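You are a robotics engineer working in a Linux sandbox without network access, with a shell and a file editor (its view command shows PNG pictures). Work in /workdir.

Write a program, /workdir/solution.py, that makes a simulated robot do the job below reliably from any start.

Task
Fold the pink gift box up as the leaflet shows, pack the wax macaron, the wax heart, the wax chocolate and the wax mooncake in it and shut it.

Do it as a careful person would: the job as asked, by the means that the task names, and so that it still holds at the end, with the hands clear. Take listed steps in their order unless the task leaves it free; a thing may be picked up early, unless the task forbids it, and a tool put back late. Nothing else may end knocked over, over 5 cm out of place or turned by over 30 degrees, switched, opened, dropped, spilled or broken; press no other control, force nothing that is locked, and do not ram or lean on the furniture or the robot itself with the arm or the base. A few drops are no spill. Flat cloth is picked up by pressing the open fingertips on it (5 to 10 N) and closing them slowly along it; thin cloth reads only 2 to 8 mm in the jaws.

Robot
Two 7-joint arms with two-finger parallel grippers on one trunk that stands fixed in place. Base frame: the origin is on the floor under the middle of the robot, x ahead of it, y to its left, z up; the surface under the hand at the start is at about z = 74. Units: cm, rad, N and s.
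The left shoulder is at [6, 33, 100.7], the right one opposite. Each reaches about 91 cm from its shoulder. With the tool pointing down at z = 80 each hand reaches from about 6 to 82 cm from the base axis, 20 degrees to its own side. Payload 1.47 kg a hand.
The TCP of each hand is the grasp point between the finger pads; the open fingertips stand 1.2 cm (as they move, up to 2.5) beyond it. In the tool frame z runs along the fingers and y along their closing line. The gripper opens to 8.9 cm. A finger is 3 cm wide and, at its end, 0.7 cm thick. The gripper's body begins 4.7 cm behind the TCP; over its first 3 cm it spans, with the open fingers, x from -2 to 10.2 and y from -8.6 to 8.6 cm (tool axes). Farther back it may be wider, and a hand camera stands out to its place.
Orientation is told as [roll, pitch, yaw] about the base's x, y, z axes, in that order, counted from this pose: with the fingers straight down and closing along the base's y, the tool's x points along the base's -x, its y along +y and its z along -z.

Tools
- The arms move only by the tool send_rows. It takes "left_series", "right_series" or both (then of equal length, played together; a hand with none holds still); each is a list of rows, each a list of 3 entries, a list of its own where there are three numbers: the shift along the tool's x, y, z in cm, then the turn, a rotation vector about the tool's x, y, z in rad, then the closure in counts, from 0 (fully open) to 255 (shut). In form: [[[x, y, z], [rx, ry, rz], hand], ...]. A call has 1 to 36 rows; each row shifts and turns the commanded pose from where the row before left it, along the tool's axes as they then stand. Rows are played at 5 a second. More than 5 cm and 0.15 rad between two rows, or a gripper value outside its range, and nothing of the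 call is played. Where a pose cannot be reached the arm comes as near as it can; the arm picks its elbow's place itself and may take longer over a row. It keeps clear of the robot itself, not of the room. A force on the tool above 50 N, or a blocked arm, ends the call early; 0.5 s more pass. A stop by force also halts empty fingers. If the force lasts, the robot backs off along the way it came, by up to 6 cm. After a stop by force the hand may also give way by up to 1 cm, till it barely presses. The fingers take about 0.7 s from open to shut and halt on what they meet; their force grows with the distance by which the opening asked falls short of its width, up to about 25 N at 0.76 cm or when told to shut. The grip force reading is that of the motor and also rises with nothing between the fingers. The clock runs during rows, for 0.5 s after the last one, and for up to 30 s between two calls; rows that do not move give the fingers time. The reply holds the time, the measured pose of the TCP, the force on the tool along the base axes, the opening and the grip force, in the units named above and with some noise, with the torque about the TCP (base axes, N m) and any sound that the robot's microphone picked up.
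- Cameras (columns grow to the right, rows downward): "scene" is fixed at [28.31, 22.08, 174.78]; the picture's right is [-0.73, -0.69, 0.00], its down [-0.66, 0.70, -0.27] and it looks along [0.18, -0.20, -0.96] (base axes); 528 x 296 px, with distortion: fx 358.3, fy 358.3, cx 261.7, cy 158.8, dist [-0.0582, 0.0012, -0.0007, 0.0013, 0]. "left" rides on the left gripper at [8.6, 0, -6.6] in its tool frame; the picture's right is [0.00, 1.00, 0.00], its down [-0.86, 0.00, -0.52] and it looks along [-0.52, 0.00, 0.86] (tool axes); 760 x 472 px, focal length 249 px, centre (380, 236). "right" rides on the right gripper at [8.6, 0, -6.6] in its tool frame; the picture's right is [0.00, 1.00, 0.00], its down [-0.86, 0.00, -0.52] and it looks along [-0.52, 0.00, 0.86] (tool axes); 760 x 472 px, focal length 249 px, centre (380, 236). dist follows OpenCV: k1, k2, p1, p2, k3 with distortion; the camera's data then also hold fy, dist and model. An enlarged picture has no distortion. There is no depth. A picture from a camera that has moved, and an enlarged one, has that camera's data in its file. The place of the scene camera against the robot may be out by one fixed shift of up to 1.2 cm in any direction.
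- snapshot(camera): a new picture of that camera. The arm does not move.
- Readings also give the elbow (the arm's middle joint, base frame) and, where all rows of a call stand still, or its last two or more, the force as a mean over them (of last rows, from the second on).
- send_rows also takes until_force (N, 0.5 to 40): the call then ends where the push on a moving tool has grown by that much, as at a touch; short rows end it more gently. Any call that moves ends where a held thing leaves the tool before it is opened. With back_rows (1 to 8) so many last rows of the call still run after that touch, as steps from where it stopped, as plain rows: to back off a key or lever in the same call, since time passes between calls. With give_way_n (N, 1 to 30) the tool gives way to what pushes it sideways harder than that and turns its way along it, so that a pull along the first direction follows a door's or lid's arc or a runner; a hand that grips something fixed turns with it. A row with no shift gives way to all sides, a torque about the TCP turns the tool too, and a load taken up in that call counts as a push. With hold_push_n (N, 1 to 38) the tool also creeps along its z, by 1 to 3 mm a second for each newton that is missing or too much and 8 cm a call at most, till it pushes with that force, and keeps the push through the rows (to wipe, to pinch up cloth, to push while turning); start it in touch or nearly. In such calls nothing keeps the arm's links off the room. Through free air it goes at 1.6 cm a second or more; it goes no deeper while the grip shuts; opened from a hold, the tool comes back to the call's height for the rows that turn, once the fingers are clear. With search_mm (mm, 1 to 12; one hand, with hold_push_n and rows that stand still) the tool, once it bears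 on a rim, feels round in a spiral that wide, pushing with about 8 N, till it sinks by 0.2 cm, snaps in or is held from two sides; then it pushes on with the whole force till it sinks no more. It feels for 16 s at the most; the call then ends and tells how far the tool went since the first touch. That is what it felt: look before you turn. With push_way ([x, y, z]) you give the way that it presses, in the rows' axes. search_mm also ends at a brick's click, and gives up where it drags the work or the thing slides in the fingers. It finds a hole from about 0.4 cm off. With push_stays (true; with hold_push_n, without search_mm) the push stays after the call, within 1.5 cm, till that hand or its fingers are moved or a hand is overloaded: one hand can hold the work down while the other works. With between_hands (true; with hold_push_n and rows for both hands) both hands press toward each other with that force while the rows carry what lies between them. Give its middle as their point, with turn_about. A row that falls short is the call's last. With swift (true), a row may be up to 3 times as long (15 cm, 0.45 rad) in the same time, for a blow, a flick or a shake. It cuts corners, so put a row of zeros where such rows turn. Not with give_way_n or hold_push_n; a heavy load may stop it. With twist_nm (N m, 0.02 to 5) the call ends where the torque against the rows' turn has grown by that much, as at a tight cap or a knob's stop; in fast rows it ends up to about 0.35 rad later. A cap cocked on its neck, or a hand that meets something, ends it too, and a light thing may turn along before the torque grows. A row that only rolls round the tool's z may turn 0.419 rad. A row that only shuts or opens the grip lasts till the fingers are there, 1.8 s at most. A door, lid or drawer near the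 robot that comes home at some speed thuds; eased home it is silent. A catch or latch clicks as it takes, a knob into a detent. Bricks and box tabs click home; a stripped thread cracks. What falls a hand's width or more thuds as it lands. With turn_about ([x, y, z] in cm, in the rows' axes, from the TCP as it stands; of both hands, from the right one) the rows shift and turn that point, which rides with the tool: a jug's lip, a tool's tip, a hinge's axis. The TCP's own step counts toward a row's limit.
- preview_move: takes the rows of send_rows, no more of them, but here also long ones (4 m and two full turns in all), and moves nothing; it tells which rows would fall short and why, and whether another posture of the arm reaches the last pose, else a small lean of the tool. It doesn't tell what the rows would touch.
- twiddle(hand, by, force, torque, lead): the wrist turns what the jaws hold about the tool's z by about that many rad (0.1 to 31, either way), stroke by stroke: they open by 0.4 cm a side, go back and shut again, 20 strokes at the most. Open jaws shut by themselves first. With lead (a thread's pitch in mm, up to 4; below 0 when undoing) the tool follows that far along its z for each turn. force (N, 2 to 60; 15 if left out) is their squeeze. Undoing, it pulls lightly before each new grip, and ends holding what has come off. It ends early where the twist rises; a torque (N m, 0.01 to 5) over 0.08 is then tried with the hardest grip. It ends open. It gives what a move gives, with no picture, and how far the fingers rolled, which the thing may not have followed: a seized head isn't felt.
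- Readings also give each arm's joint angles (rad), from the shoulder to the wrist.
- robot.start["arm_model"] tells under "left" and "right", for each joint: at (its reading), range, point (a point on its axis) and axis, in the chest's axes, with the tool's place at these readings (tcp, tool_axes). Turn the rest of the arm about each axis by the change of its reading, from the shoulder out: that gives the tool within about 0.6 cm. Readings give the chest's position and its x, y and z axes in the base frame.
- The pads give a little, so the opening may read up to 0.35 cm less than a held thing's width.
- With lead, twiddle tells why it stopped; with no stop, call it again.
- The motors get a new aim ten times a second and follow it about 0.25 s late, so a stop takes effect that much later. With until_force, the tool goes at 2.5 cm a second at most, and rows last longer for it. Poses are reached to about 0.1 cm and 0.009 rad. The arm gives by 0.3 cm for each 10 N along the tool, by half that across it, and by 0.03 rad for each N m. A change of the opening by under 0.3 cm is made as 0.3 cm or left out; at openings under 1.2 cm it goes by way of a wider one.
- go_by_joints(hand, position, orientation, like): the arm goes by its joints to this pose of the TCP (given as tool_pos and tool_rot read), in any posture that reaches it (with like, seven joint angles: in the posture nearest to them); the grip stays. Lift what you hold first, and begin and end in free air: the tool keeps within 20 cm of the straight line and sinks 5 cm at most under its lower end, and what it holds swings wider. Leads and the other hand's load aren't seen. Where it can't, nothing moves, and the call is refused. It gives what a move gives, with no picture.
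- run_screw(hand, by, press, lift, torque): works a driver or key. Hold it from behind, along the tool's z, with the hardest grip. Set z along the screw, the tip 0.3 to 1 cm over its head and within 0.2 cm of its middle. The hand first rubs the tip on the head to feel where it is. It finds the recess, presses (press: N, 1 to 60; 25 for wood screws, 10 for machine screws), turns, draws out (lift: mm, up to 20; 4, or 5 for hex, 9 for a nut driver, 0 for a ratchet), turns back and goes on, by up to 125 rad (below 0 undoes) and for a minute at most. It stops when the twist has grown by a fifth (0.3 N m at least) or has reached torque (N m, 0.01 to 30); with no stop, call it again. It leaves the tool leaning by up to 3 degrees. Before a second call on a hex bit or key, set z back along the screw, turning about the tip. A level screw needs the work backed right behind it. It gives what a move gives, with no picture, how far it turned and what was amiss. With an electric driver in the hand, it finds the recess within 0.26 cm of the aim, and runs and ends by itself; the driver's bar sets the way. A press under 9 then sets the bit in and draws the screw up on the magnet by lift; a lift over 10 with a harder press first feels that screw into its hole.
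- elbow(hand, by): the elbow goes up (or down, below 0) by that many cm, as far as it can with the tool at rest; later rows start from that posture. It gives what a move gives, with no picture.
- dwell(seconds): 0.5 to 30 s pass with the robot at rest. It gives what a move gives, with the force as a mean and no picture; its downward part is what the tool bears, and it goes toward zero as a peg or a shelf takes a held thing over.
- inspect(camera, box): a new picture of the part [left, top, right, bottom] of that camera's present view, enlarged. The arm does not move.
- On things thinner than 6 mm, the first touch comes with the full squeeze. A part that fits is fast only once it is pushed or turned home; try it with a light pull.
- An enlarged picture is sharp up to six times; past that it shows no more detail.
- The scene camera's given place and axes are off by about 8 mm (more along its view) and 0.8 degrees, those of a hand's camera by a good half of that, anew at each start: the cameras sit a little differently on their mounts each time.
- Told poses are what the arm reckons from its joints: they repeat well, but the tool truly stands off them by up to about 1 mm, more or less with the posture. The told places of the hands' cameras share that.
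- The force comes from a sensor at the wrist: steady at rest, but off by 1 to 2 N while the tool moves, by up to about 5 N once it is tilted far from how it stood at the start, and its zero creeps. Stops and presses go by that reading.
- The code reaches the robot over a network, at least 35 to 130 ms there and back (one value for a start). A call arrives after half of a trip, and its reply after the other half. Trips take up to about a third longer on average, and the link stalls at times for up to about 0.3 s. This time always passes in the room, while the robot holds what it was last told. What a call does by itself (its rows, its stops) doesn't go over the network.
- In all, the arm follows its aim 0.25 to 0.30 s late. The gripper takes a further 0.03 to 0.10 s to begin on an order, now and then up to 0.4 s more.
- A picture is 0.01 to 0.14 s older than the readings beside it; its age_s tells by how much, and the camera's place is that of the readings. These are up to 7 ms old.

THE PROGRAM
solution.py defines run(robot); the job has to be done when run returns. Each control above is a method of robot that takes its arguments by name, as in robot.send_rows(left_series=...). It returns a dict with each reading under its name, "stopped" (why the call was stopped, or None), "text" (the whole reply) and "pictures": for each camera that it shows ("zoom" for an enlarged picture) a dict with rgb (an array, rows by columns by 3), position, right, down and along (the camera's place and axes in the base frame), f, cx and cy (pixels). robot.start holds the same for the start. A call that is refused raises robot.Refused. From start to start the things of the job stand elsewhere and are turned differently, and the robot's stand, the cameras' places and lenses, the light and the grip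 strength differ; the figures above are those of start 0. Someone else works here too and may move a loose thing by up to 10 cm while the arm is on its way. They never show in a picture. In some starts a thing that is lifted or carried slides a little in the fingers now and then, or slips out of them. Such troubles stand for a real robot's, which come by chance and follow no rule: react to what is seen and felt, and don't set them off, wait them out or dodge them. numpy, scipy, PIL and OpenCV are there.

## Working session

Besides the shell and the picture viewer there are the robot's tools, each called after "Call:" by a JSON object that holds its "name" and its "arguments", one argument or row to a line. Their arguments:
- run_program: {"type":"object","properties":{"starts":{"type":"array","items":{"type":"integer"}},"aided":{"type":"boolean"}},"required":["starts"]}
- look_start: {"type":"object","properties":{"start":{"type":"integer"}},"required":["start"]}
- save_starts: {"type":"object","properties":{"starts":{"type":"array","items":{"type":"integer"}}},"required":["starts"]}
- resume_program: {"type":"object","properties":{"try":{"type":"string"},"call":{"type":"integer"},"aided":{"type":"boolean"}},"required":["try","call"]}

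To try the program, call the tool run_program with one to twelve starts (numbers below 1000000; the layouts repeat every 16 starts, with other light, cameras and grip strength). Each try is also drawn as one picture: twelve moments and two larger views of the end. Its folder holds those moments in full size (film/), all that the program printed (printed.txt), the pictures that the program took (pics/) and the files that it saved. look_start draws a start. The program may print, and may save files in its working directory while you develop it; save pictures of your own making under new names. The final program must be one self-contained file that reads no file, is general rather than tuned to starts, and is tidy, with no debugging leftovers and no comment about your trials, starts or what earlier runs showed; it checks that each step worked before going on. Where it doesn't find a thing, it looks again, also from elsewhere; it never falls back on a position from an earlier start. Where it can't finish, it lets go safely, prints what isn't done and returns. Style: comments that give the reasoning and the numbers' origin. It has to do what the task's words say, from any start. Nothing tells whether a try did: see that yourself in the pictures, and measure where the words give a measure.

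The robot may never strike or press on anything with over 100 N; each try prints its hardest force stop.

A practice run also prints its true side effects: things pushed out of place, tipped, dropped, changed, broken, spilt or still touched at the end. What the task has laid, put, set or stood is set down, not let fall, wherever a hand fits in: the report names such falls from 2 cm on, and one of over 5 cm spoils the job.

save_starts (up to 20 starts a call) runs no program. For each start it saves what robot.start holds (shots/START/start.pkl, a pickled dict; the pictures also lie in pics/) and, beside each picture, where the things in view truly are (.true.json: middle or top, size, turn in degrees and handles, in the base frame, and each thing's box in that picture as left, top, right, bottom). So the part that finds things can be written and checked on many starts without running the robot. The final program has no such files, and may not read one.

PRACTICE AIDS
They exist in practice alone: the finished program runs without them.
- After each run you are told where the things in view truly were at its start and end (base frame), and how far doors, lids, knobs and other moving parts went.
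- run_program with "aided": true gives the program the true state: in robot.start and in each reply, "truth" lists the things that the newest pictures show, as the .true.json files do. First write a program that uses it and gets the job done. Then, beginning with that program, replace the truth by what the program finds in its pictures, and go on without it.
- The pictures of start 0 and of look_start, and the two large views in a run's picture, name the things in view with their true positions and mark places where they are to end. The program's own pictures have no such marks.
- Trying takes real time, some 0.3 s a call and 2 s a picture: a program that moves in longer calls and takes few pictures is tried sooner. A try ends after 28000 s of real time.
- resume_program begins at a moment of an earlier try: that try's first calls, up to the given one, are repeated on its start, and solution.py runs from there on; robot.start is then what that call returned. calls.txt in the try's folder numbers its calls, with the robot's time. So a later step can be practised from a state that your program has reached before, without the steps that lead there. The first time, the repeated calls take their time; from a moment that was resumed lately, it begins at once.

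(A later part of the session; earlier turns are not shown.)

```bash
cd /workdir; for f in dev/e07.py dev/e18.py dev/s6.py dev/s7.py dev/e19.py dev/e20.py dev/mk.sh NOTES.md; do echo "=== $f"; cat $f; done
```

```text
=== dev/e07.py
def run(robot):
    setup(robot); slide(53,-4); sides(); front_up(); roll()
=== dev/e18.py
def run(robot):
    setup(robot); h=L; see('left'); h.off=np.array([0,0,2.43])
    lg=lambda t:print(t,'w%.2f %.1f'%(b.last['left_width'],b.last['left_finger_force']),'Lt',L.tip(),'LF',L.F().round(1),'RF',Rt.F().round(1),Rt.tip()[1:],[b.th[n]['now'] for n in FW[:3]],b.th['pink gift box']['centre'][:2],b.th['pink gift box']['yaw'])
    b.g['left']=gof(1.8); still(h); lg('s')
    b.go(left=[(None,None,gof(2.2))]*3); lg('o')
    for i in range(2):
        h.by(np.array([0,-5.1,2.0])-h.tip()); 
    b.sync('left'); lg('c')
    h.to([-3,-5.15,2.0],B.look(tilt(-8,0),[-1,0,0]),step=1); h.to([-3,-5.35,2.0],g=gof(1.6)); still(h,3); lg('s')
    Rt.by([0,0,2]); still(Rt); b.sync('right'); lg('off'); see('left'); Rt.to([2,4,7])
    R=B.look(tilt(20,8),[0,1,0])
    Rt.to([5,1,8],R); Rt.to([5,-5.4,6.5])
    Rt.to([5,-5.4,4],step=.25,until_force=3); lg('t')
    def trim(N): F=Rt.F(); return Rt.w(Rt.cmd()+[F[0]/25,F[1]/25,np.clip((F[2]-N)/20,-.35,.35)])
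    for i in range(4): b.go(right=[trim(20)]); lg(i)
    for w in(1.3,1.0):
        b.go(left=[L.w([-3,-6.05+w/2,2.0],None,gof(w))]*3); lg(w)
        for i in range(2): b.go(right=[trim(22)]); lg(i)
    for i in range(3): b.go(right=[trim(33)]); lg(i)
    b.go(left=[(None,None,gof(1.6))]*3); lg('open')
    for i in range(2): b.go(right=[trim(33)]); lg(i)
    Rt.by([0,0,3]);lg('up')
    b.go(left=[(None,None,gof(3))]*3); lg('open')
    b.snap('left')
=== dev/s6.py
LID3=('back wall','lid','lid flap','left lid wing','right lid wing')
now=lambda n:b.th[n]['now']
Rv=look([0,0,-1],[-1,0,0])
def lidf(bw,lid=0,a=0):
    Q=Rx(D(a)); o=np.array([0,-6.05,0]); p=np.array([0,5.9,.15])+Rx(D(bw))@[0,3.9,0]
    return o+Q@(p-o),Q@Rx(D(bw+lid))
def step6():
    h=Rt; L.off=np.array([0,0,2.43]); T=35
    L.to([0,-5.5,8],B.R@Rv,gof(3)); L.to([0,-5.5,1.8]); b.go(left=[(None,None,255)]*4); L.log('pinch %.2f'%b.last['left_width'],*FW[:3])
    L.by([0,-6,.3],step=1.5); L.by([0,0,-.3]); see('left')
    def tray(a):
        Q=Rx(D(a)); o=np.array([0,-6.05,0]); return L.w(o+Q@(np.array([0,-5.5,1.8])-o),B.R@Q@Rv)
    def grip(bw,a,s=8.8,g=None,lid=0):
        o,Q=lidf(bw,lid,a); return h.w(o+Q@[0,s,0],B.R@Q@look([0,-1,0],[-1,0,0]),g)
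    h.off=np.array([0,0,2.43])
    b.joints('right',B(2,20,26),B.R@Rv); b.joints('right',*grip(0,T,17)[:2]); b.mv('right',g=gof(5))
    b.go(left=[tray(a) for a in np.linspace(5,T,7)]); b.snap('right'); L.log('tilted',*LID3[:3])
    b.go(right=[grip(0,T)]); b.snap('right'); b.go(right=[(None,None,255)]*4); h.log('grip %.2f'%b.last['right_width'],*LID3[:3])
    for aa in np.arange(5,91,5).reshape(-1,3):
        b.go(left=[tray(max(0,T-a*.78)) for a in aa],right=[grip(a,max(0,T-a*.78)) for a in aa]); b.snap('left'); h.log(aa[-1],*LID3[:3]); print(L.F())
    b.note(b.r.dwell(seconds=15))
    b.go(right=[grip(a,0) for a in range(85,54,-5)]); b.go(right=[grip(55,0,g=gof(4))]*3+[grip(53,0,17)]); b.snap('right'); b.ang('rest')
=== dev/s7.py
def wing(sg,rest=43,bw=56,top=116,gam=10):
    h=Rt; nm=('left' if sg<0 else 'right')+' lid wing'; h.off=np.zeros(3)
    lg=lambda t:(b.snap('right'),h.log('%s w%.2f LF%s'%(t,b.last['right_width'],L.F()),nm,*LID3[:3]))
    def P(th,bw,s=7.6,g=255):
        o,Q=lidf(bw); r=np.array([sg*np.cos(D(th)),0,np.sin(D(th))]); z=-np.cos(D(gam))*np.array([0,1,0])-np.sin(D(gam))*r
        return h.w(o+Q@(np.array([sg*7.25,7.6,0])+2.3*r-z*(s-7.6+2.43)),B.R@Q@look(z,-sg*r),g)
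    b.joints('right',*P(0,rest,17)[:2]); b.go(right=[P(0,rest,17,gof(5.5)),P(0,rest,g=gof(5.5))]); b.go(right=[(None,None,255)]*4)
    b.go(right=[P(0,bw)]+[P(a,bw) for a in np.linspace(8,top,14)]); lg(top)
    b.note(b.r.dwell(seconds=15))
    b.go(right=[P(a,bw) for a in(100,90,80,70)]+[P(70,rest+3)]+[P(70,rest+3,g=gof(3))]*3+[P(70,rest+3,15,gof(3))]); lg('rest')
    def V(bw,ea,rho,w,s=7.6):
        o,Q=lidf(bw); c=np.array([sg*np.sin(D(rho)),0,np.cos(D(rho))]); e=np.array([sg*np.cos(D(rho)),0,-np.sin(D(rho))])
        return h.w(o+Q@(np.array([sg*(7.25+ea),s+tipz(gof(w)),-.15])+c*w/2+e*1.4),B.R@Q@look([0,-1,0],-sg*e),gof(w))
    def C(th):
        d=2.2*np.array([np.cos(D(th)),np.sin(D(th))])+.15*np.array([np.sin(D(th)),-np.cos(D(th))])+[1.7,.15]
        return V(bw,-1.7,np.degrees(np.arctan2(*d)),np.hypot(*d))
    b.go(right=[V(rest-8,-1.7,50,7,15.5),V(rest-8,-1.7,50,7),V(bw,-1.7,50,7)],astep=.14); lg('in')
    for aa in((55,70,85),(100,115,130)):
        b.go(right=[C(a) for a in aa]*1+[C(aa[-1])],step=.7); lg(aa[-1])
    b.go(right=[V(bw,-2.2,0,2.1),V(bw,-3.7,0,2.1)],step=.5); lg('under')
    b.go(right=[V(bw,-3.7,0,1.6),V(bw,-3.7,0,1.25),V(bw,-3.7,0,1.25)]); lg('sq')
    b.note(b.r.dwell(seconds=15))
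    b.go(right=[V(bw,-3.5,0,2),V(bw,-3,0,3),V(bw,-2.5,0,4.5),V(rest-3,-2.5,0,6),V(rest-3,-2.5,0,6,16)]); lg('rest')
def flapfold(rest=45,low=38,top=70):
    h=Rt; h.off=np.zeros(3)
    def P(th,bw,r=.55,g=255):
        o,Q=lidf(bw); F=Q@Rx(D(th)); return h.w(o+Q@[0,10.85,0]+F@[0,r+2.43,0],B.R@F@look([0,-1,0],[-1,0,0]),g)
    b.go(right=[P(0,rest,6,gof(6)),P(0,rest,g=gof(6))]); b.go(right=[(None,None,255)]*4)
    b.go(right=[P(a,np.interp(a,[0,top],[rest,low])) for a in np.linspace(7,top,10)]); b.snap('right'); h.log('flap',*LID3)
    b.note(b.r.dwell(seconds=15))
    b.go(right=[P(a,low+2) for a in(60,52,44)]+[P(44,low+2,g=gof(4))]*3+[P(44,low+2,8,gof(4))]); b.snap('right'); b.ang('rest'); b.snap('scene'); b.ang('rest')
=== dev/e19.py
def run(robot):
    setup(robot); see('left'); b.g['left']=255; h=Rt
    def lg(t,c=None):
        if c: b.snap(c)
        print(t,'L',L.tip()[1:],L.F().round(1)[1:],'R',Rt.tip()[1:],Rt.F().round(1)[1:],[b.th[n]['now'] for n in LID[:3]],B.inv(b.th['pink gift box']['centre'])[:2],b.th['pink gift box']['tilt'],b.th['pink gift box']['yaw'])
    b.go(left=[(None,None,gof(3))]*3); L.by([0,0,7]); still(L); b.sync('left'); see('left')
    Q=lambda l:B.look(tilt(0,-l),[0,-1,0]); R=B.look(tilt(0,35),[-1,0,0])
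    b.joints('left',B(1,-10,12),Q(20)); b.mv('left',g=255); hold(L,[1,-6.3,4.1],Q(20),N=15); lg('hold','left')
    b.joints('right',B(-1,28,16),R); h.off=np.array([0,0,2.43]); h.to([-1,24,6],R,255)
    def end(bw,lid): return onlid(bw,lid,r=10.85,u=-1)+np.array([0,.75-1.2*.57,-1.2*.82])
    h.path([end(a,0) for a in range(25,91,5)]); lg('up','left')
    h.path([onlid(90,x,gap=.4,u=-1,r=9.5-x/16) for x in range(10,51,4)]); lg('down','left')
    def V(w,lid,r,dv=0):
        finger(h,R,np.array([0,-1.,0]),gof(w)); return h.w(onlid(90,lid,r=r,u=-1,gap=-.12)+[0,dv,0],R,gof(w))
    b.go(right=[V(0,50,5),V(0,50,4),V(1.5,50,4),V(3,50,4),V(4.4,50,4),V(4.4,50,4)]); lg('open','left')
    L.by([0,-.3,1]); L.to([1,-11,7]); lg('let go')
    b.go(right=[V(4.4,55,3.9),V(4.4,60,3.9),V(4.4,65,3.9,-.2),V(4.4,67,3.9,-.4)]); lg('v','left')
    L.off=np.array([-1.55,0,2.43]); L.to([1,-9.3,5.8],Q(0)); lg('off','left')
    goal=h.cmd()
    def trim(): return h.w(h.cmd()+np.clip(goal-h.tip(),-.3,.3)*[0,.8,.8])
    E=onlid(90,66,r=10.85,gap=-.15,u=1)+[0,-.3,0]
    for d in (15,28,40,52,62,72,82,88):
        p=E+[0,-3.15*np.cos(D(d))-.1,-3.15*np.sin(D(d))-1.6]; p[2]=max(p[2],4.55); b.go(left=[L.w(p)],right=[trim()]); lg(d)
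    lg('in','left')
    for i in range(5):
        goal=goal+[0,-.05,-.2]; b.go(left=[L.w(p+[0,-.06*i,0],Q(min(18,7+5*i)))],right=[trim()]); b.go(right=[trim()]); lg('down')
    lg('x','left'); L.by([0,-3,.5]); lg('away')
    for i in range(4):
        goal[2]=max(goal[2]-.25,4.0); b.go(right=[trim()]); lg('down')
    b.note(b.r.dwell(seconds=10))
    Rt.by([0,1.5,3]); lg('up','left'); b.note(b.r.dwell(seconds=20)); lg('later')
=== dev/e20.py
def run(robot):
    b=Bot(robot)
    for x,yaw,lean in((46,0,10),(51,180,0)):
        for h,sg in(('left',1),('right',-1)):
            R=Rz(D(yaw))@Ry(D(lean))@R0
            b.joints(h,[x,sg*19,98],R)
        for h in('left','right'): b.snap(h)
    b.snap('scene')
=== dev/mk.sh
#!/bin/sh
cd /workdir; cat dev/lib.py "$@" > solution.py; python3 -m py_compile solution.py
=== NOTES.md
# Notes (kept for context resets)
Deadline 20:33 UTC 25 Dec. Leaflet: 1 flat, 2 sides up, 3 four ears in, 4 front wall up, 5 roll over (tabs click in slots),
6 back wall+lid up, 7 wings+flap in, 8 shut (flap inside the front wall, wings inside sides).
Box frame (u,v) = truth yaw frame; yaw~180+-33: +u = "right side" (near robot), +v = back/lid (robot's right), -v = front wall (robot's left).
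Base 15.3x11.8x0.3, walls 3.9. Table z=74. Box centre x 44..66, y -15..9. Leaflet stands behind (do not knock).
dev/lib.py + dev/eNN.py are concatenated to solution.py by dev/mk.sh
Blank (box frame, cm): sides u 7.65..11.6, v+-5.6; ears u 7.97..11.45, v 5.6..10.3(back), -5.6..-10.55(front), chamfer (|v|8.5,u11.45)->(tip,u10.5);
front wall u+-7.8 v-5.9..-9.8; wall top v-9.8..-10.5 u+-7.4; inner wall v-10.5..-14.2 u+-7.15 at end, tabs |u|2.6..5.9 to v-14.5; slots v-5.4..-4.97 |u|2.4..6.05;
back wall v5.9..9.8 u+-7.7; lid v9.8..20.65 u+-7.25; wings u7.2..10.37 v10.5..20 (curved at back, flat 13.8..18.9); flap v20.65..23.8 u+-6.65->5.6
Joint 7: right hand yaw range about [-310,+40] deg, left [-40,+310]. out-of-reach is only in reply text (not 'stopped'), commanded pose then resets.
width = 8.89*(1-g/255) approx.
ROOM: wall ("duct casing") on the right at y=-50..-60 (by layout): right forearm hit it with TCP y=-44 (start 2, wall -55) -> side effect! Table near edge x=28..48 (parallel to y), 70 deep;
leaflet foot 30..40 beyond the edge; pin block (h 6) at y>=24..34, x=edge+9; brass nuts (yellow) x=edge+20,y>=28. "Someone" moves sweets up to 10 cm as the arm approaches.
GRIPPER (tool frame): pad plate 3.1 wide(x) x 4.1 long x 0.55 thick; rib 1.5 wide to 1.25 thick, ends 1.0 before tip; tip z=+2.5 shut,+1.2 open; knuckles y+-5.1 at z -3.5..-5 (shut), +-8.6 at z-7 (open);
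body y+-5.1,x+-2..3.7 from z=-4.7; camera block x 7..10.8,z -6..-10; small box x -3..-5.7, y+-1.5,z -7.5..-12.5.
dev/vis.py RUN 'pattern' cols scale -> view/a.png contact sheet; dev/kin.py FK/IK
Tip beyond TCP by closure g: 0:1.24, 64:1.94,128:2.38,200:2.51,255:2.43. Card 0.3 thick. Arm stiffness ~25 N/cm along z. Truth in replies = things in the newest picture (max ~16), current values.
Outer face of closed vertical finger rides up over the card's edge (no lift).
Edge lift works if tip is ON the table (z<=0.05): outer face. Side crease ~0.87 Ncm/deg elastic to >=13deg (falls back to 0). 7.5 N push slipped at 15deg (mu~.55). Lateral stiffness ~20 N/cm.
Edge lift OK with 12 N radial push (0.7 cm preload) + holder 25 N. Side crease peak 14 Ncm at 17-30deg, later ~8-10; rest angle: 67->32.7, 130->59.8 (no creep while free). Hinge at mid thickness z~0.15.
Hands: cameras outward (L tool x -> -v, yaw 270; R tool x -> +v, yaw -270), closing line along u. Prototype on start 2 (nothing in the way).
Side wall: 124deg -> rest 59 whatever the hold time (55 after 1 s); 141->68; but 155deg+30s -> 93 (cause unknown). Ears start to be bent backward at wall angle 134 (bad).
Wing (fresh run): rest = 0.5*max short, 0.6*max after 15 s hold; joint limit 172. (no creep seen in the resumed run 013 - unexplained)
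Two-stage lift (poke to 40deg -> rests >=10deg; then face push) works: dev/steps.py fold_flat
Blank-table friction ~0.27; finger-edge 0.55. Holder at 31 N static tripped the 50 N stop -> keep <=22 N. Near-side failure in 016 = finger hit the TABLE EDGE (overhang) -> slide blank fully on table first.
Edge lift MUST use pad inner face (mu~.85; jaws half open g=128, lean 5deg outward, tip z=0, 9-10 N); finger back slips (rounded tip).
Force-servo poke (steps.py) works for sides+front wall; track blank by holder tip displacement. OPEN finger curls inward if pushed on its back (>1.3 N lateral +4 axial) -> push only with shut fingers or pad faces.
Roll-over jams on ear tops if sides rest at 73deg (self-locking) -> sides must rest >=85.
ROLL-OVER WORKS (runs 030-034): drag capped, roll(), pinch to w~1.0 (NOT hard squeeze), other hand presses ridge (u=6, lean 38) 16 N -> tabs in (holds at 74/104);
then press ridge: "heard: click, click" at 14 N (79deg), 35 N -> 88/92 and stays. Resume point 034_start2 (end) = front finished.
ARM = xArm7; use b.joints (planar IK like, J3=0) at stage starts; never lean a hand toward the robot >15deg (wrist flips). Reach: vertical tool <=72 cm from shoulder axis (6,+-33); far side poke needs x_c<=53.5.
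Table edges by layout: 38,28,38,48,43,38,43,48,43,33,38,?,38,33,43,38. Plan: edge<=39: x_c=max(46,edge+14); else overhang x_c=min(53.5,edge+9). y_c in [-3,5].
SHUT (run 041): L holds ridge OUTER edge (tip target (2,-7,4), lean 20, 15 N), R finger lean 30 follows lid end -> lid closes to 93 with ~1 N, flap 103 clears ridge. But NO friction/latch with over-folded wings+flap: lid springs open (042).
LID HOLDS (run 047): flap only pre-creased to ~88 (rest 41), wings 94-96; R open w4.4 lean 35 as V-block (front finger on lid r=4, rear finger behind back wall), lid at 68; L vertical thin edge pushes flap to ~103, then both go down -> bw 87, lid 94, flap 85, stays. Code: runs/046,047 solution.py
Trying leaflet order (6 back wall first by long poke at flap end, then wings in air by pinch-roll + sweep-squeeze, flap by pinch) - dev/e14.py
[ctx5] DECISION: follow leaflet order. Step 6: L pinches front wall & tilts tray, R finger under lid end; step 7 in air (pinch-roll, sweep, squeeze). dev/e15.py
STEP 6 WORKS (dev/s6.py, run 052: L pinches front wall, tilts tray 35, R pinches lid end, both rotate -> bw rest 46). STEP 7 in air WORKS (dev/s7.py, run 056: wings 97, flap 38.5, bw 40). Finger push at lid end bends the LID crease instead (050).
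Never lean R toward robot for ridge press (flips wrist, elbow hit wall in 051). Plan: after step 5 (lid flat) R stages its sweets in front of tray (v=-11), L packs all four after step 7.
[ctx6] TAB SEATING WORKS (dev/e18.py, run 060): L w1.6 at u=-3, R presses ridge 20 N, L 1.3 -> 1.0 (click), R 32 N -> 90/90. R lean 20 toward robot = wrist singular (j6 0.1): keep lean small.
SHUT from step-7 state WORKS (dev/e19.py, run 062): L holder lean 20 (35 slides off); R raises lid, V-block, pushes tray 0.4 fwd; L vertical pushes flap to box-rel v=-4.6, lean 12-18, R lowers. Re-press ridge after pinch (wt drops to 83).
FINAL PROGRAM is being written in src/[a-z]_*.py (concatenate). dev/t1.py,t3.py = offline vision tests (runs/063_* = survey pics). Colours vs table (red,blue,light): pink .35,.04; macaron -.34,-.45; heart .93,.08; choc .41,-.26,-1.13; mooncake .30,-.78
```

```bash
cd /workdir; for f in dev/t1.py dev/t3.py dev/col.py dev/vis.py; do echo "=== $f"; cat $f; done; ls runs | tail -40; ls runs/063_start16 runs/063_start16/pics
```

```text
=== dev/t1.py
import sys,time; sys.path.insert(0,'/workdir/dev')
from col import things; from vis import load; import glob
exec(''.join(open(f).read() for f in sorted(glob.glob('/workdir/src/[a-d]_*.py'))))
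np.set_printoptions(precision=2,suppress=True,linewidth=200)
def pics(d,pat='*'):
    cams={'left':Camera(),'right':Camera()}
    return cams,[Picture(load(f),cams[f.split('_')[-1][:-4]]) for f in sorted(glob.glob(d+'/pics/'+pat+'.png')) if '000_' not in f and 'scene' not in f and 'zoom' not in f]
if __name__=='__main__':
  res=[]
  for d in sorted(glob.glob('/workdir/runs/063_*')):
    n=int(d.split('start')[1]); t=things(n)['pink gift box']; cams,P=pics(d); t0=time.time()
    b=Box(55,0,180); b.search(P,16,48); t1=time.time(); s0=b.fit(P,reach=1.5); e0=vec(b['x'],b['y'],wrap(b['yaw']-t['yaw']))-[*t['centre'][:2],0]
    s=b.fit(P,cameras=cams.values()); s=b.fit(P,cameras=cams.values(),reach=.4)
    print(n,'%.2f %.2f'%(s0,s),e0,vec(b['x'],b['y'],wrap(b['yaw']-t['yaw']))-[*t['centre'][:2],0],cams['left'].mount,cams['right'].mount,'%.1f %.1f'%(t1-t0,time.time()-t1))
    for p in P:
        m=b.edges(p,.5); f=m['found']; res.append(np.c_[m['flat'][f],m['offset'][f]/m['scale'][f]])
  r=np.vstack(res); import collections; G=collections.defaultdict(list)
  for u,v,o in r: G[(round(abs(u),2),round(v,2))].append(o)
  print(' '.join('%g,%g:%.2f'%(*k,np.median(o)) for k,o in sorted(G.items(),key=lambda x:x[0][1]) if len(o)>8 and abs(np.median(o))>.045))
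  print(np.median(r[:,2]),np.std(r[:,2]))
=== dev/t3.py
from t1 import *
import json
def draw(b,p,f,reach=.3):
    im=np.clip(cv2.imread(f)*1.25,0,255).astype(np.uint8); m=b.edges(p,reach)
    q=p.project(b.points(m['panel'],m['flat'],m['face']))
    for x,ok in zip(q,m['found']): cv2.circle(im,tuple(np.round(x).astype(int).tolist()),2,(0,255,0) if ok else (255,0,0),-1)
    cv2.putText(im,f.split('/')[-1][:-4],(4,16),0,.55,(0,0,255),2); return im
def grid(ims,cols=3,sc=.7):
    ims=[cv2.resize(i,None,fx=sc,fy=sc,interpolation=cv2.INTER_AREA) for i in ims]
    while len(ims)%cols: ims.append(ims[0]*0)
    cv2.imwrite('/workdir/view/a.png',np.vstack([np.hstack(ims[i:i+cols]) for i in range(0,len(ims),cols)]))
if __name__=='__main__':
    cams={'left':Camera(),'right':Camera()}
    P=[Picture(load(f'/workdir/shots/2/pics/000_{h}.png'),cams[h]) for h in cams]
    b=Box(48.9,-6.1,177); print(b.fit(P,cameras=cams.values()),b.fit(P,cameras=cams.values()),b['x'],b['y'],b['yaw'],[c.mount for c in cams.values()])
    def T(f,xy,ang,free,d=8):
        b=Box(*xy); b['x']+=.3; b['y']-=.3
        for k,v in ang.items():
            for n in NAMES:
                if n==k or (n.endswith(k) and k in('side','front ear','back ear','wing')): b[n]=v+(d if n in free and n!='lid' else 0)*(.4 if n=='back wall' else 1)
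        p=Picture(load(f),cams[f.split('_')[-1][:-4]]); t=time.time()
        s=b.fit([p],free); print(f[14:],'%.2f'%s,vec(b['x'],b['y'],b['yaw'])-xy,{k:round(b[k],1) for k in free},'%.2f'%(time.time()-t)); return draw(b,p,f)
    R='/workdir/runs/'; ims=[]
    tray={'side':89,'front ear':89.5,'back ear':80,'front wall':89.5,'wall top':88,'inner wall':92}
    f28=sorted(glob.glob(R+'028_start2/pics/*.png')); print([f.split('/')[-1][:-4] for f in f28])
    ims.append(T(R+'056_start2/pics/349_right.png',(52.9,1.4,180),tray|{'back wall':40.2,'wing':97.5,'flap':38.5},['back wall','lid','flap','near wing','far wing']))
    ims.append(T(R+'061_start2/pics/356_left.png',(52.9,1.4,180),tray|{'back wall':40.2,'wing':97.5,'flap':38.5},['back wall','lid','near wing','far wing','near back ear','far back ear']))
    ims.append(T(sorted(glob.glob(R+'062_start2/pics/*left.png'))[-1],(53,2.4,181),tray|{'back wall':86.8,'lid':93.6,'wing':97.5,'flap':85},['back wall','lid']))
    ims.append(T(sorted(glob.glob(R+'052_start2/pics/*right.png'))[-1],(52.9,1.4,180),tray|{'back wall':46},['back wall','lid']))
    ims.append(T(sorted(glob.glob(R+'060_start2/pics/*left.png'))[-1],(52.5,-4.6,183),tray,['near back ear','far back ear']))
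    for f in [f for f in f28 if '000_' not in f][-5:-1]:
        ims.append(T(f,(52.9,-4.2,180),{'side':83,'front ear':79,'back ear':79},[n for n in NAMES if 'side' in n or 'ear' in n.split()]))
    grid(ims)
=== dev/col.py
import sys; sys.path.insert(0,'dev')
from vis import *
np.set_printoptions(precision=2,suppress=True,linewidth=200)
def things(n):
    th={}
    for f in glob.glob(f'/workdir/shots/{n%16}/pics/*.true.json'):
        for t in json.load(open(f))['things']: th[t['name']]=t
    return th
def chroma(rgb):
    l=np.log(cv2.GaussianBlur(np.ascontiguousarray(rgb).astype(np.float32),(0,0),.8)+4)
    return np.dstack([l[...,0]-l[...,1],l[...,2]-l[...,1],l[...,1]])
if __name__=='__main__':
  S={}
  for d in sorted(glob.glob('runs/063_*')):
    n=int(d.split('start')[1]); th=things(n); bx=th['pink gift box']
    for f in sorted(glob.glob(d+'/pics/*.png')):
        if '000_' in f or 'scene' in f: continue
        c=load(f); C=chroma(c['rgb'])
        def samp(P):
            q=proj(c,P).round().astype(int); ok=(q[:,0]>0)&(q[:,0]<760)&(q[:,1]>0)&(q[:,1]<270); return C[q[ok,1],q[ok,0]]
        X,Y=np.meshgrid(np.arange(49,64,.5),np.arange(-42,42,.5)); s=samp(np.c_[X.ravel(),Y.ravel(),X.ravel()*0+74])
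        if len(s)<300: continue
        s0=s[(np.abs(s[:,0])<.22)&(np.abs(s[:,1])<.25)&(s[:,2]>3.9)]; t=np.median(s0,0)
        S.setdefault('table',[]).append(t); S.setdefault('tablesd',[]).append(1.48*np.median(np.abs(s0-t),0))
        g=np.random.default_rng(0).uniform(-1,1,(60,3))*[1,1,0]
        for k,p in [(k,np.r_[th['wax '+k]['centre'][:2],75.8]) for k in('macaron','heart','chocolate','mooncake')]+[('pink',np.r_[bx['centre'][:2],74.3])]+[('floor',np.array([24,c['position'][1]*1.6,74]))]+[('wall',np.array([50,-63,74]))]:
            s=samp(p+g*(.7 if k!='pink' else 4))
            if len(s)>30: S.setdefault(k,[]).append(np.median(s,0)-t)
  for k,v in S.items(): v=np.array(v); print(k,len(v),'min',v.min(0),'med',np.median(v,0),'max',v.max(0))
=== dev/vis.py
import cv2, json, numpy as np, glob, sys
def load(f):
    c=json.load(open(f.replace('.png','.json'))); c={k:(np.array(v) if isinstance(v,list) else v) for k,v in c.items()}; c['rgb']=cv2.imread(f)[:,:,::-1]; return c
def proj(c,P):
    d=np.asarray(P,float)-c['position']; z=d@c['along']
    return np.stack([c['cx']+c['f']*(d@c['right'])/z,c['cy']+c['f']*(d@c['down'])/z],-1)
def ortho(c,o,eu,ev,ur,vr,s):
    U,V=np.meshgrid(np.arange(ur[0],ur[1],1/s),np.arange(vr[0],vr[1],1/s))
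    q=proj(c,np.array(o)+U[...,None]*eu+V[...,None]*ev).astype(np.float32)
    return cv2.remap(np.ascontiguousarray(c['rgb']),q[...,0],q[...,1],cv2.INTER_CUBIC)
def sheet(fs,out,cols=3,sc=1.0,flip=False,gain=1.0):
    ims=[]
    for f in fs:
        im=cv2.imread(f)
        if flip and 'scene' not in f: im=im[::-1,::-1]
        im=cv2.resize(im,(int(760*sc),int(472*sc)),interpolation=cv2.INTER_AREA); im=np.clip(im*gain,0,255).astype(np.uint8)
        cv2.putText(im,f.split('/')[-1][:-4],(4,16),0,0.55,(0,0,255),2); ims.append(im)
    while len(ims)%cols: ims.append(ims[0]*0)
    cv2.imwrite(out,np.vstack([np.hstack(ims[i:i+cols]) for i in range(0,len(ims),cols)]))
if __name__=='__main__':
    d=sorted(glob.glob('/workdir/runs/%03d_*'%int(sys.argv[1])))[0]
    pat=sys.argv[2] if len(sys.argv)>2 else '*'
    fs=[f for p in pat.split(',') for f in sorted(glob.glob(d+'/pics/'+p+'.png')) if '/000_' not in f]
    fs=sorted(set(fs))
    cols=int(sys.argv[3]) if len(sys.argv)>3 else 3
    sheet(fs,'/workdir/view/a.png',cols,float(sys.argv[4]) if len(sys.argv)>4 else 0.7,gain=1.25)
031_start2
032_start2
033_start2
034_start2
035_start2
036_start2
037_start2
038_start2
039_start2
040_start2
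041_start2
042_start2
043_start2
044_start2
045_start2
046_start2
047_start2
048_start2
049_start2
050_start2
051_start2
052_start2
053_start2
054_start2
055_start2
056_start2
057_start2
058_start2
059_start2
060_start2
061_start2
062_start2
063_start16
063_start17
063_start19
063_start22
063_start24
063_start26
063_start28
063_start30
runs/063_start16:
calls.txt
film
film.png
log.jsonl
pics
printed.txt
solution.py

runs/063_start16/pics:
000_left.json
000_left.png
000_right.json
000_right.png
000_scene.json
000_scene.png
003_left.json
003_left.png
004_right.json
004_right.png
008_left.json
008_left.png
009_right.json
009_right.png
010_scene.json
010_scene.png
```

```bash
cd /workdir; for r in 028 030; do echo "=== $r"; tail -8 runs/${r}_start2/solution.py; cat runs/${r}_start2/printed.txt | cut -c1-220; done
```

```text
=== 028
    for th in(30,45,60,75,90,105,120,135,150,165,180,184):
        c=inner(th,3.0-.3*max(0,th-120)/60); d=c-[0,-6.1,min(2.2,c[2])]; f=np.degrees(np.arctan2(d[2],d[1])); ww=np.linalg.norm(d)
        if th<=60: f=48; ww=w
        finger(h,Rf(f),n,gof(ww)); h.to(c,Rf(f),g=gof(ww)); h.log('%d w%.1f %.2f %.1f'%(th,ww,b.last['left_width'],b.last['left_finger_force']),*FW)
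        if th in(60,120): b.snap('left')
    b.snap('left')
def run(robot):
    setup(robot); HOLD[:]=Rt,b.pos('right')+b.rot('right')@Rt.off; see('left'); nudge(L,1); nudge(L,-1); front_up(); roll(); b.snap('right')
nudge l tip [ 8.85 -1.95  2.97] F [ 9.2 -2.5  3.3] [92.5] [52.8, -4.4, 74.1] 179.0 0
nudge l tip [ 8.63 -1.96  2.95] F [11.6 -3.3  4.6] [92.5] [53.0, -4.5, 74.1] 178.0 0
rest l tip [10.54 -2.05  7.99] F [-0.2 -0.2 -0.1] [87.7] [53.1, -4.6, 74.1] 178.0 0
nudge l tip [-8.86 -2.26  3.18] F [-7.2 -1.4 -1. ] [92.5] [52.6, -4.5, 74.1] 179.0 0
nudge l tip [-8.68 -2.41  3.18] F [-9.8 -1.5 -0.8] [92.5] [52.5, -4.4, 74.1] 180.0 0
rest l tip [-10.53  -2.08   8.02] F [-0.2 -0.3 -0.1] [86.5] [52.4, -4.4, 74.1] -180.0 0
slipped
46 n16 -0.3 [52.47 -4.45] l tip [  0.07 -10.44   6.04] F [-0.2 -0.2  0. ] [8.0, 1.4, -1.3] [52.5, -4.5, 74.1] -180.0 0
free [52.47 -4.45] l tip [ -0.08 -14.35   5.31] F [-0.2 -0.5  0. ] [8.0, 1.4, -1.3] [52.5, -4.5, 74.1] -180.0 0
60 l tip [ -0.06 -10.58   6.56] F [-0.3 -0.4  0.1] [16.6, 8.3, -0.7] [52.6, -4.8, 74.1] -180.0 0
90 l tip [ 0.02 -6.69  7.62] F [-0.3 -0.5  0.1] [16.6, 8.3, -0.7, 78.2, 83.5, 77.8, 83.4] [52.6, -4.8, 74.1] -180.0 0
30 l tip [-0.03 -4.51  7.39] F [-0.4 -0.6  0.1] [16.6, 8.3, -0.7, 78.2, 83.5, 77.8, 83.4] [52.6, -4.8, 74.1] -180.0 0
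60 l tip [ 0.02 -2.8   6.19] F [ 0.  -0.7  0.3] [16.6, 8.3, -0.7, 78.2, 83.5, 77.8, 83.4] [52.6, -4.8, 74.1] -180.0 0
70 l tip [-0.02 -2.56  5.59] F [-0.2 -0.4 -0.1] [16.6, 8.3, -0.7, 78.2, 83.5, 77.8, 83.4] [52.6, -4.8, 74.1] -180.0 0
back l tip [-0.02 -5.97  7.02] F [-0.1 -0.4  0.2] [16.6, 8.3, -0.7, 78.2, 83.5, 77.8, 83.4] [52.6, -4.8, 74.1] -180.0 0
open l tip [-0.   -6.02  6.95] F [ 0.  -0.4  0.5] [16.6, 8.3, -0.7, 78.2, 83.5, 77.8, 83.4] [52.6, -4.8, 74.1] -180.0 0
30 w5.0 5.02 0.1 l tip [ 0.02 -4.25  7.44] F [-0.1 -0.6  0. ] [16.6, 8.3, -0.7, 78.2, 83.5, 77.8, 83.4] [52.6, -4.8, 74.1] -180.0 0
45 w5.0 5.02 0.0 l tip [ 0.   -3.35  6.91] F [-0.2 -0.5  0.2] [16.6, 8.3, -0.7, 78.2, 83.5, 77.8, 83.4] [52.6, -4.8, 74.1] -180.0 0
60 w5.0 5.02 0.0 l tip [ 0.01 -2.76  6.14] F [-0.1 -0.8  0.2] [16.6, 8.3, -0.7, 78.2, 83.5, 77.8, 83.4] [52.6, -4.8, 74.1] -180.0 0
75 w4.8 4.67 0.0 l tip [-0.04 -2.39  5.26] F [-0.1 -0.9 -0.1] [16.6, 8.3, -0.7, 78.2, 83.5, 77.8, 83.4] [52.6, -4.8, 74.1] -180.0 0
90 w4.4 4.41 0.0 l tip [-0.04 -2.17  4.35] F [-0.1 -0.5  0.3] [16.6, 8.3, -0.7, 78.2, 83.5, 77.8, 83.4] [52.6, -4.8, 74.1] -180.0 0
105 w4.0 3.99 0.1 l tip [-0.05 -2.26  3.56] F [ 0.1 -0.4  0.2] [16.6, 8.3, -0.7, 78.2, 83.5, 77.8, 83.4] [52.6, -4.8, 74.1] -180.0 0
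120 w3.6 3.61 0.0 l tip [-0.07 -2.58  2.78] F [-0.1 -0.4  0. ] [16.6, 8.3, -0.7, 78.2, 83.5, 77.8, 83.4] [52.6, -4.8, 74.1] -180.0 0
135 w3.1 3.08 0.0 l tip [-0.05 -3.03  2.19] F [-0.3 -0.4  0.1] [16.6, 8.3, -0.7, 78.2, 83.5, 77.8, 83.4] [52.6, -4.8, 74.1] -180.0 0
150 w2.5 2.47 0.1 l tip [-0.07 -3.66  1.74] F [-0.3 -0.2  0.1] [16.6, 8.3, -0.7, 78.2, 83.5, 77.8, 83.4] [52.6, -4.8, 74.1] -180.0 0
165 w1.8 1.79 0.0 l tip [-0.08 -4.35  1.5 ] F [-0.2 -0.2  0.2] [16.6, 8.3, -0.7, 78.2, 83.5, 77.8, 83.4] [52.6, -4.8, 74.1] -180.0 0
180 w1.0 1.06 0.0 l tip [-0.06 -5.11  1.45] F [-0.3 -0.3  0. ] [16.6, 8.3, -0.7, 78.2, 83.5, 77.8, 83.4] [52.6, -4.8, 74.1] -180.0 0
184 w0.9 0.80 0.0 l tip [-0.07 -5.25  1.4 ] F [-0.2 -0.4  0.3] [16.6, 8.3, -0.7, 78.2, 83.5, 77.8, 83.4] [52.6, -4.8, 74.1] -180.0 0
=== 030
    for th in(30,45,60,75,90,105,120,135,150,165,180,184):
        c=inner(th,3.0-.3*max(0,th-120)/60); d=c-[0,-6.1,min(2.2,c[2])]; f=np.degrees(np.arctan2(d[2],d[1])); ww=np.linalg.norm(d)
        if th<=60: f=48; ww=w
        finger(h,Rf(f),n,gof(ww)); h.to(c,Rf(f),g=gof(ww)); h.log('%d w%.1f %.2f %.1f'%(th,ww,b.last['left_width'],b.last['left_finger_force']),*FW)
        if th in(60,120): b.snap('left')
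    b.snap('left')
def run(robot):
    setup(robot); HOLD[:]=Rt,b.pos('right')+b.rot('right')@Rt.off; see('left'); front_up(); roll(); b.snap('right')
poke 43 n14 6.8 l tip [ -0.02 -11.64   5.45] F [-0.2 -6.7  3.2] [28.3, 14.6, 13.1] [52.5, -4.5, 74.1] -180.0 0
free l tip [  0.06 -14.54   0.32] F [ 0.  -0.6  0.2] [7.1, -1.4, -1.0] [52.5, -4.5, 74.1] -180.0 0
drag l tip [  0.04 -12.62   3.86] F [ 0.1 -3.8  0.2] [25.7, 7.4, 6.1] [52.5, -4.5, 74.1] -180.0 0
50 l tip [ -0.07 -11.12   5.45] F [ 0.6 -4.   0.9] [38.6, 10.5, 9.0, 79.0, 84.7, 79.0, 84.7] [52.5, -4.5, 74.1] -180.0 0
66 l tip [-0.02 -9.07  6.6 ] F [-0.2 -2.8  0.9] [56.4, 9.8, 8.4, 82.2, 82.3, 82.2, 82.4] [52.5, -4.5, 74.1] -180.0 0
90 l tip [ 0.03 -5.83  7.34] F [-0.6 -1.7  1.2] [84.4, 7.6, 6.4, 88.3, 81.5, 88.3, 81.7] [52.5, -4.5, 74.1] -180.0 0
30 l tip [-0.06 -4.3   7.35] F [-0.2 -3.7  1.2] [92.0, 13.4, 10.5, 101.4, 81.2, 101.8, 81.4] [52.5, -4.5, 74.1] -180.0 0
60 l tip [-0.05 -2.79  6.21] F [ 1.2 -2.3  3.4] [92.6, 42.3, 12.7, 106.2, 81.0, 106.6, 81.3] [52.5, -4.5, 74.1] -180.0 0
back l tip [  0.03 -13.43  10.37] F [-0.1 -0.1  0.2] [48.8, 17.8, 1.4, 78.8, 80.9, 79.1, 81.3] [52.5, -4.5, 74.1] -180.0 0
open l tip [ 0.03 -5.88  6.88] F [-0.5 -1.5  0.5] [81.9, 23.3, 3.4, 87.5, 79.4, 87.5, 79.6] [52.5, -4.5, 74.1] -180.0 0
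30 w5.0 4.98 0.4 l tip [ 0.04 -4.09  7.36] F [-0.8 -1.9  0.8] [91.2, 26.5, 4.6, 94.0, 79.4, 93.9, 79.7] [52.5, -4.5, 74.1] -180.0 0
45 w5.0 5.02 1.3 l tip [ 0.07 -3.31  6.77] F [-1.2 -1.9  2.3] [91.5, 36.6, 8.6, 96.4, 79.4, 96.3, 79.6] [52.5, -4.5, 74.1] -180.0 0
60 w5.0 5.02 0.4 l tip [ 0.05 -2.68  6.11] F [-0.5 -2.3  2.7] [92.3, 47.0, 11.3, 101.5, 79.3, 101.8, 79.5] [52.5, -4.5, 74.1] -180.0 0
75 w4.8 4.75 1.4 l tip [ 0.06 -2.29  5.34] F [ 1.4 -3.8  5.3] [92.6, 53.3, 19.5, 102.7, 79.6, 102.7, 79.6] [52.5, -4.5, 74.1] -180.0 0
90 w4.4 4.45 1.3 l tip [ 0.08 -2.02  4.51] F [ 1.5 -2.6  6.7] [92.2, 48.7, 41.5, 100.9, 79.7, 101.0, 79.8] [52.5, -4.5, 74.1] -180.0 0
105 w4.0 4.22 2.4 l tip [ 0.07 -2.    3.87] F [ 2.8 -2.3  8.7] [91.7, 40.3, 62.7, 98.1, 79.9, 98.1, 79.9] [52.5, -4.5, 74.1] -180.0 0
120 w3.6 3.57 3.3 l tip [ 0.06 -2.39  3.11] F [ 3.  -3.2  9.1] [91.2, 34.0, 85.7, 94.2, 80.4, 94.3, 80.4] [52.5, -4.5, 74.1] -180.0 0
135 w3.1 3.04 4.0 l tip [ 0.03 -2.9   2.72] F [ 3.5 -4.6 12.2] [91.0, 34.4, 94.1, 93.4, 81.6, 93.4, 81.6] [52.5, -4.5, 74.1] -180.0 0
150 w2.5 2.70 8.7 l tip [-0.01 -3.38  2.41] F [ 4.9 -4.3 14.8] [90.9, 35.4, 101.2, 92.7, 82.5, 92.7, 82.5] [52.5, -4.5, 74.1] -180.0 0
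165 w1.8 2.24 14.9 l tip [-0.05 -4.04  2.23] F [ 5.1 -3.7 16. ] [88.9, 38.2, 108.6, 89.5, 83.6, 89.5, 83.6] [52.5, -4.5, 74.1] -180.0 0
180 w1.0 1.79 26.5 l tip [-0.04 -4.55  2.04] F [ 2.9  0.1 11.6] [89.3, 42.2, 114.6, 89.4, 84.8, 89.4, 84.8] [52.5, -4.5, 74.1] -180.0 0
184 w0.9 1.52 19.2 l tip [-0.04 -4.79  1.96] F [1.2 0.8 8.5] [89.7, 45.9, 117.5, 89.5, 85.6, 89.5, 85.6] [52.5, -4.5, 74.1] -180.0 0
```

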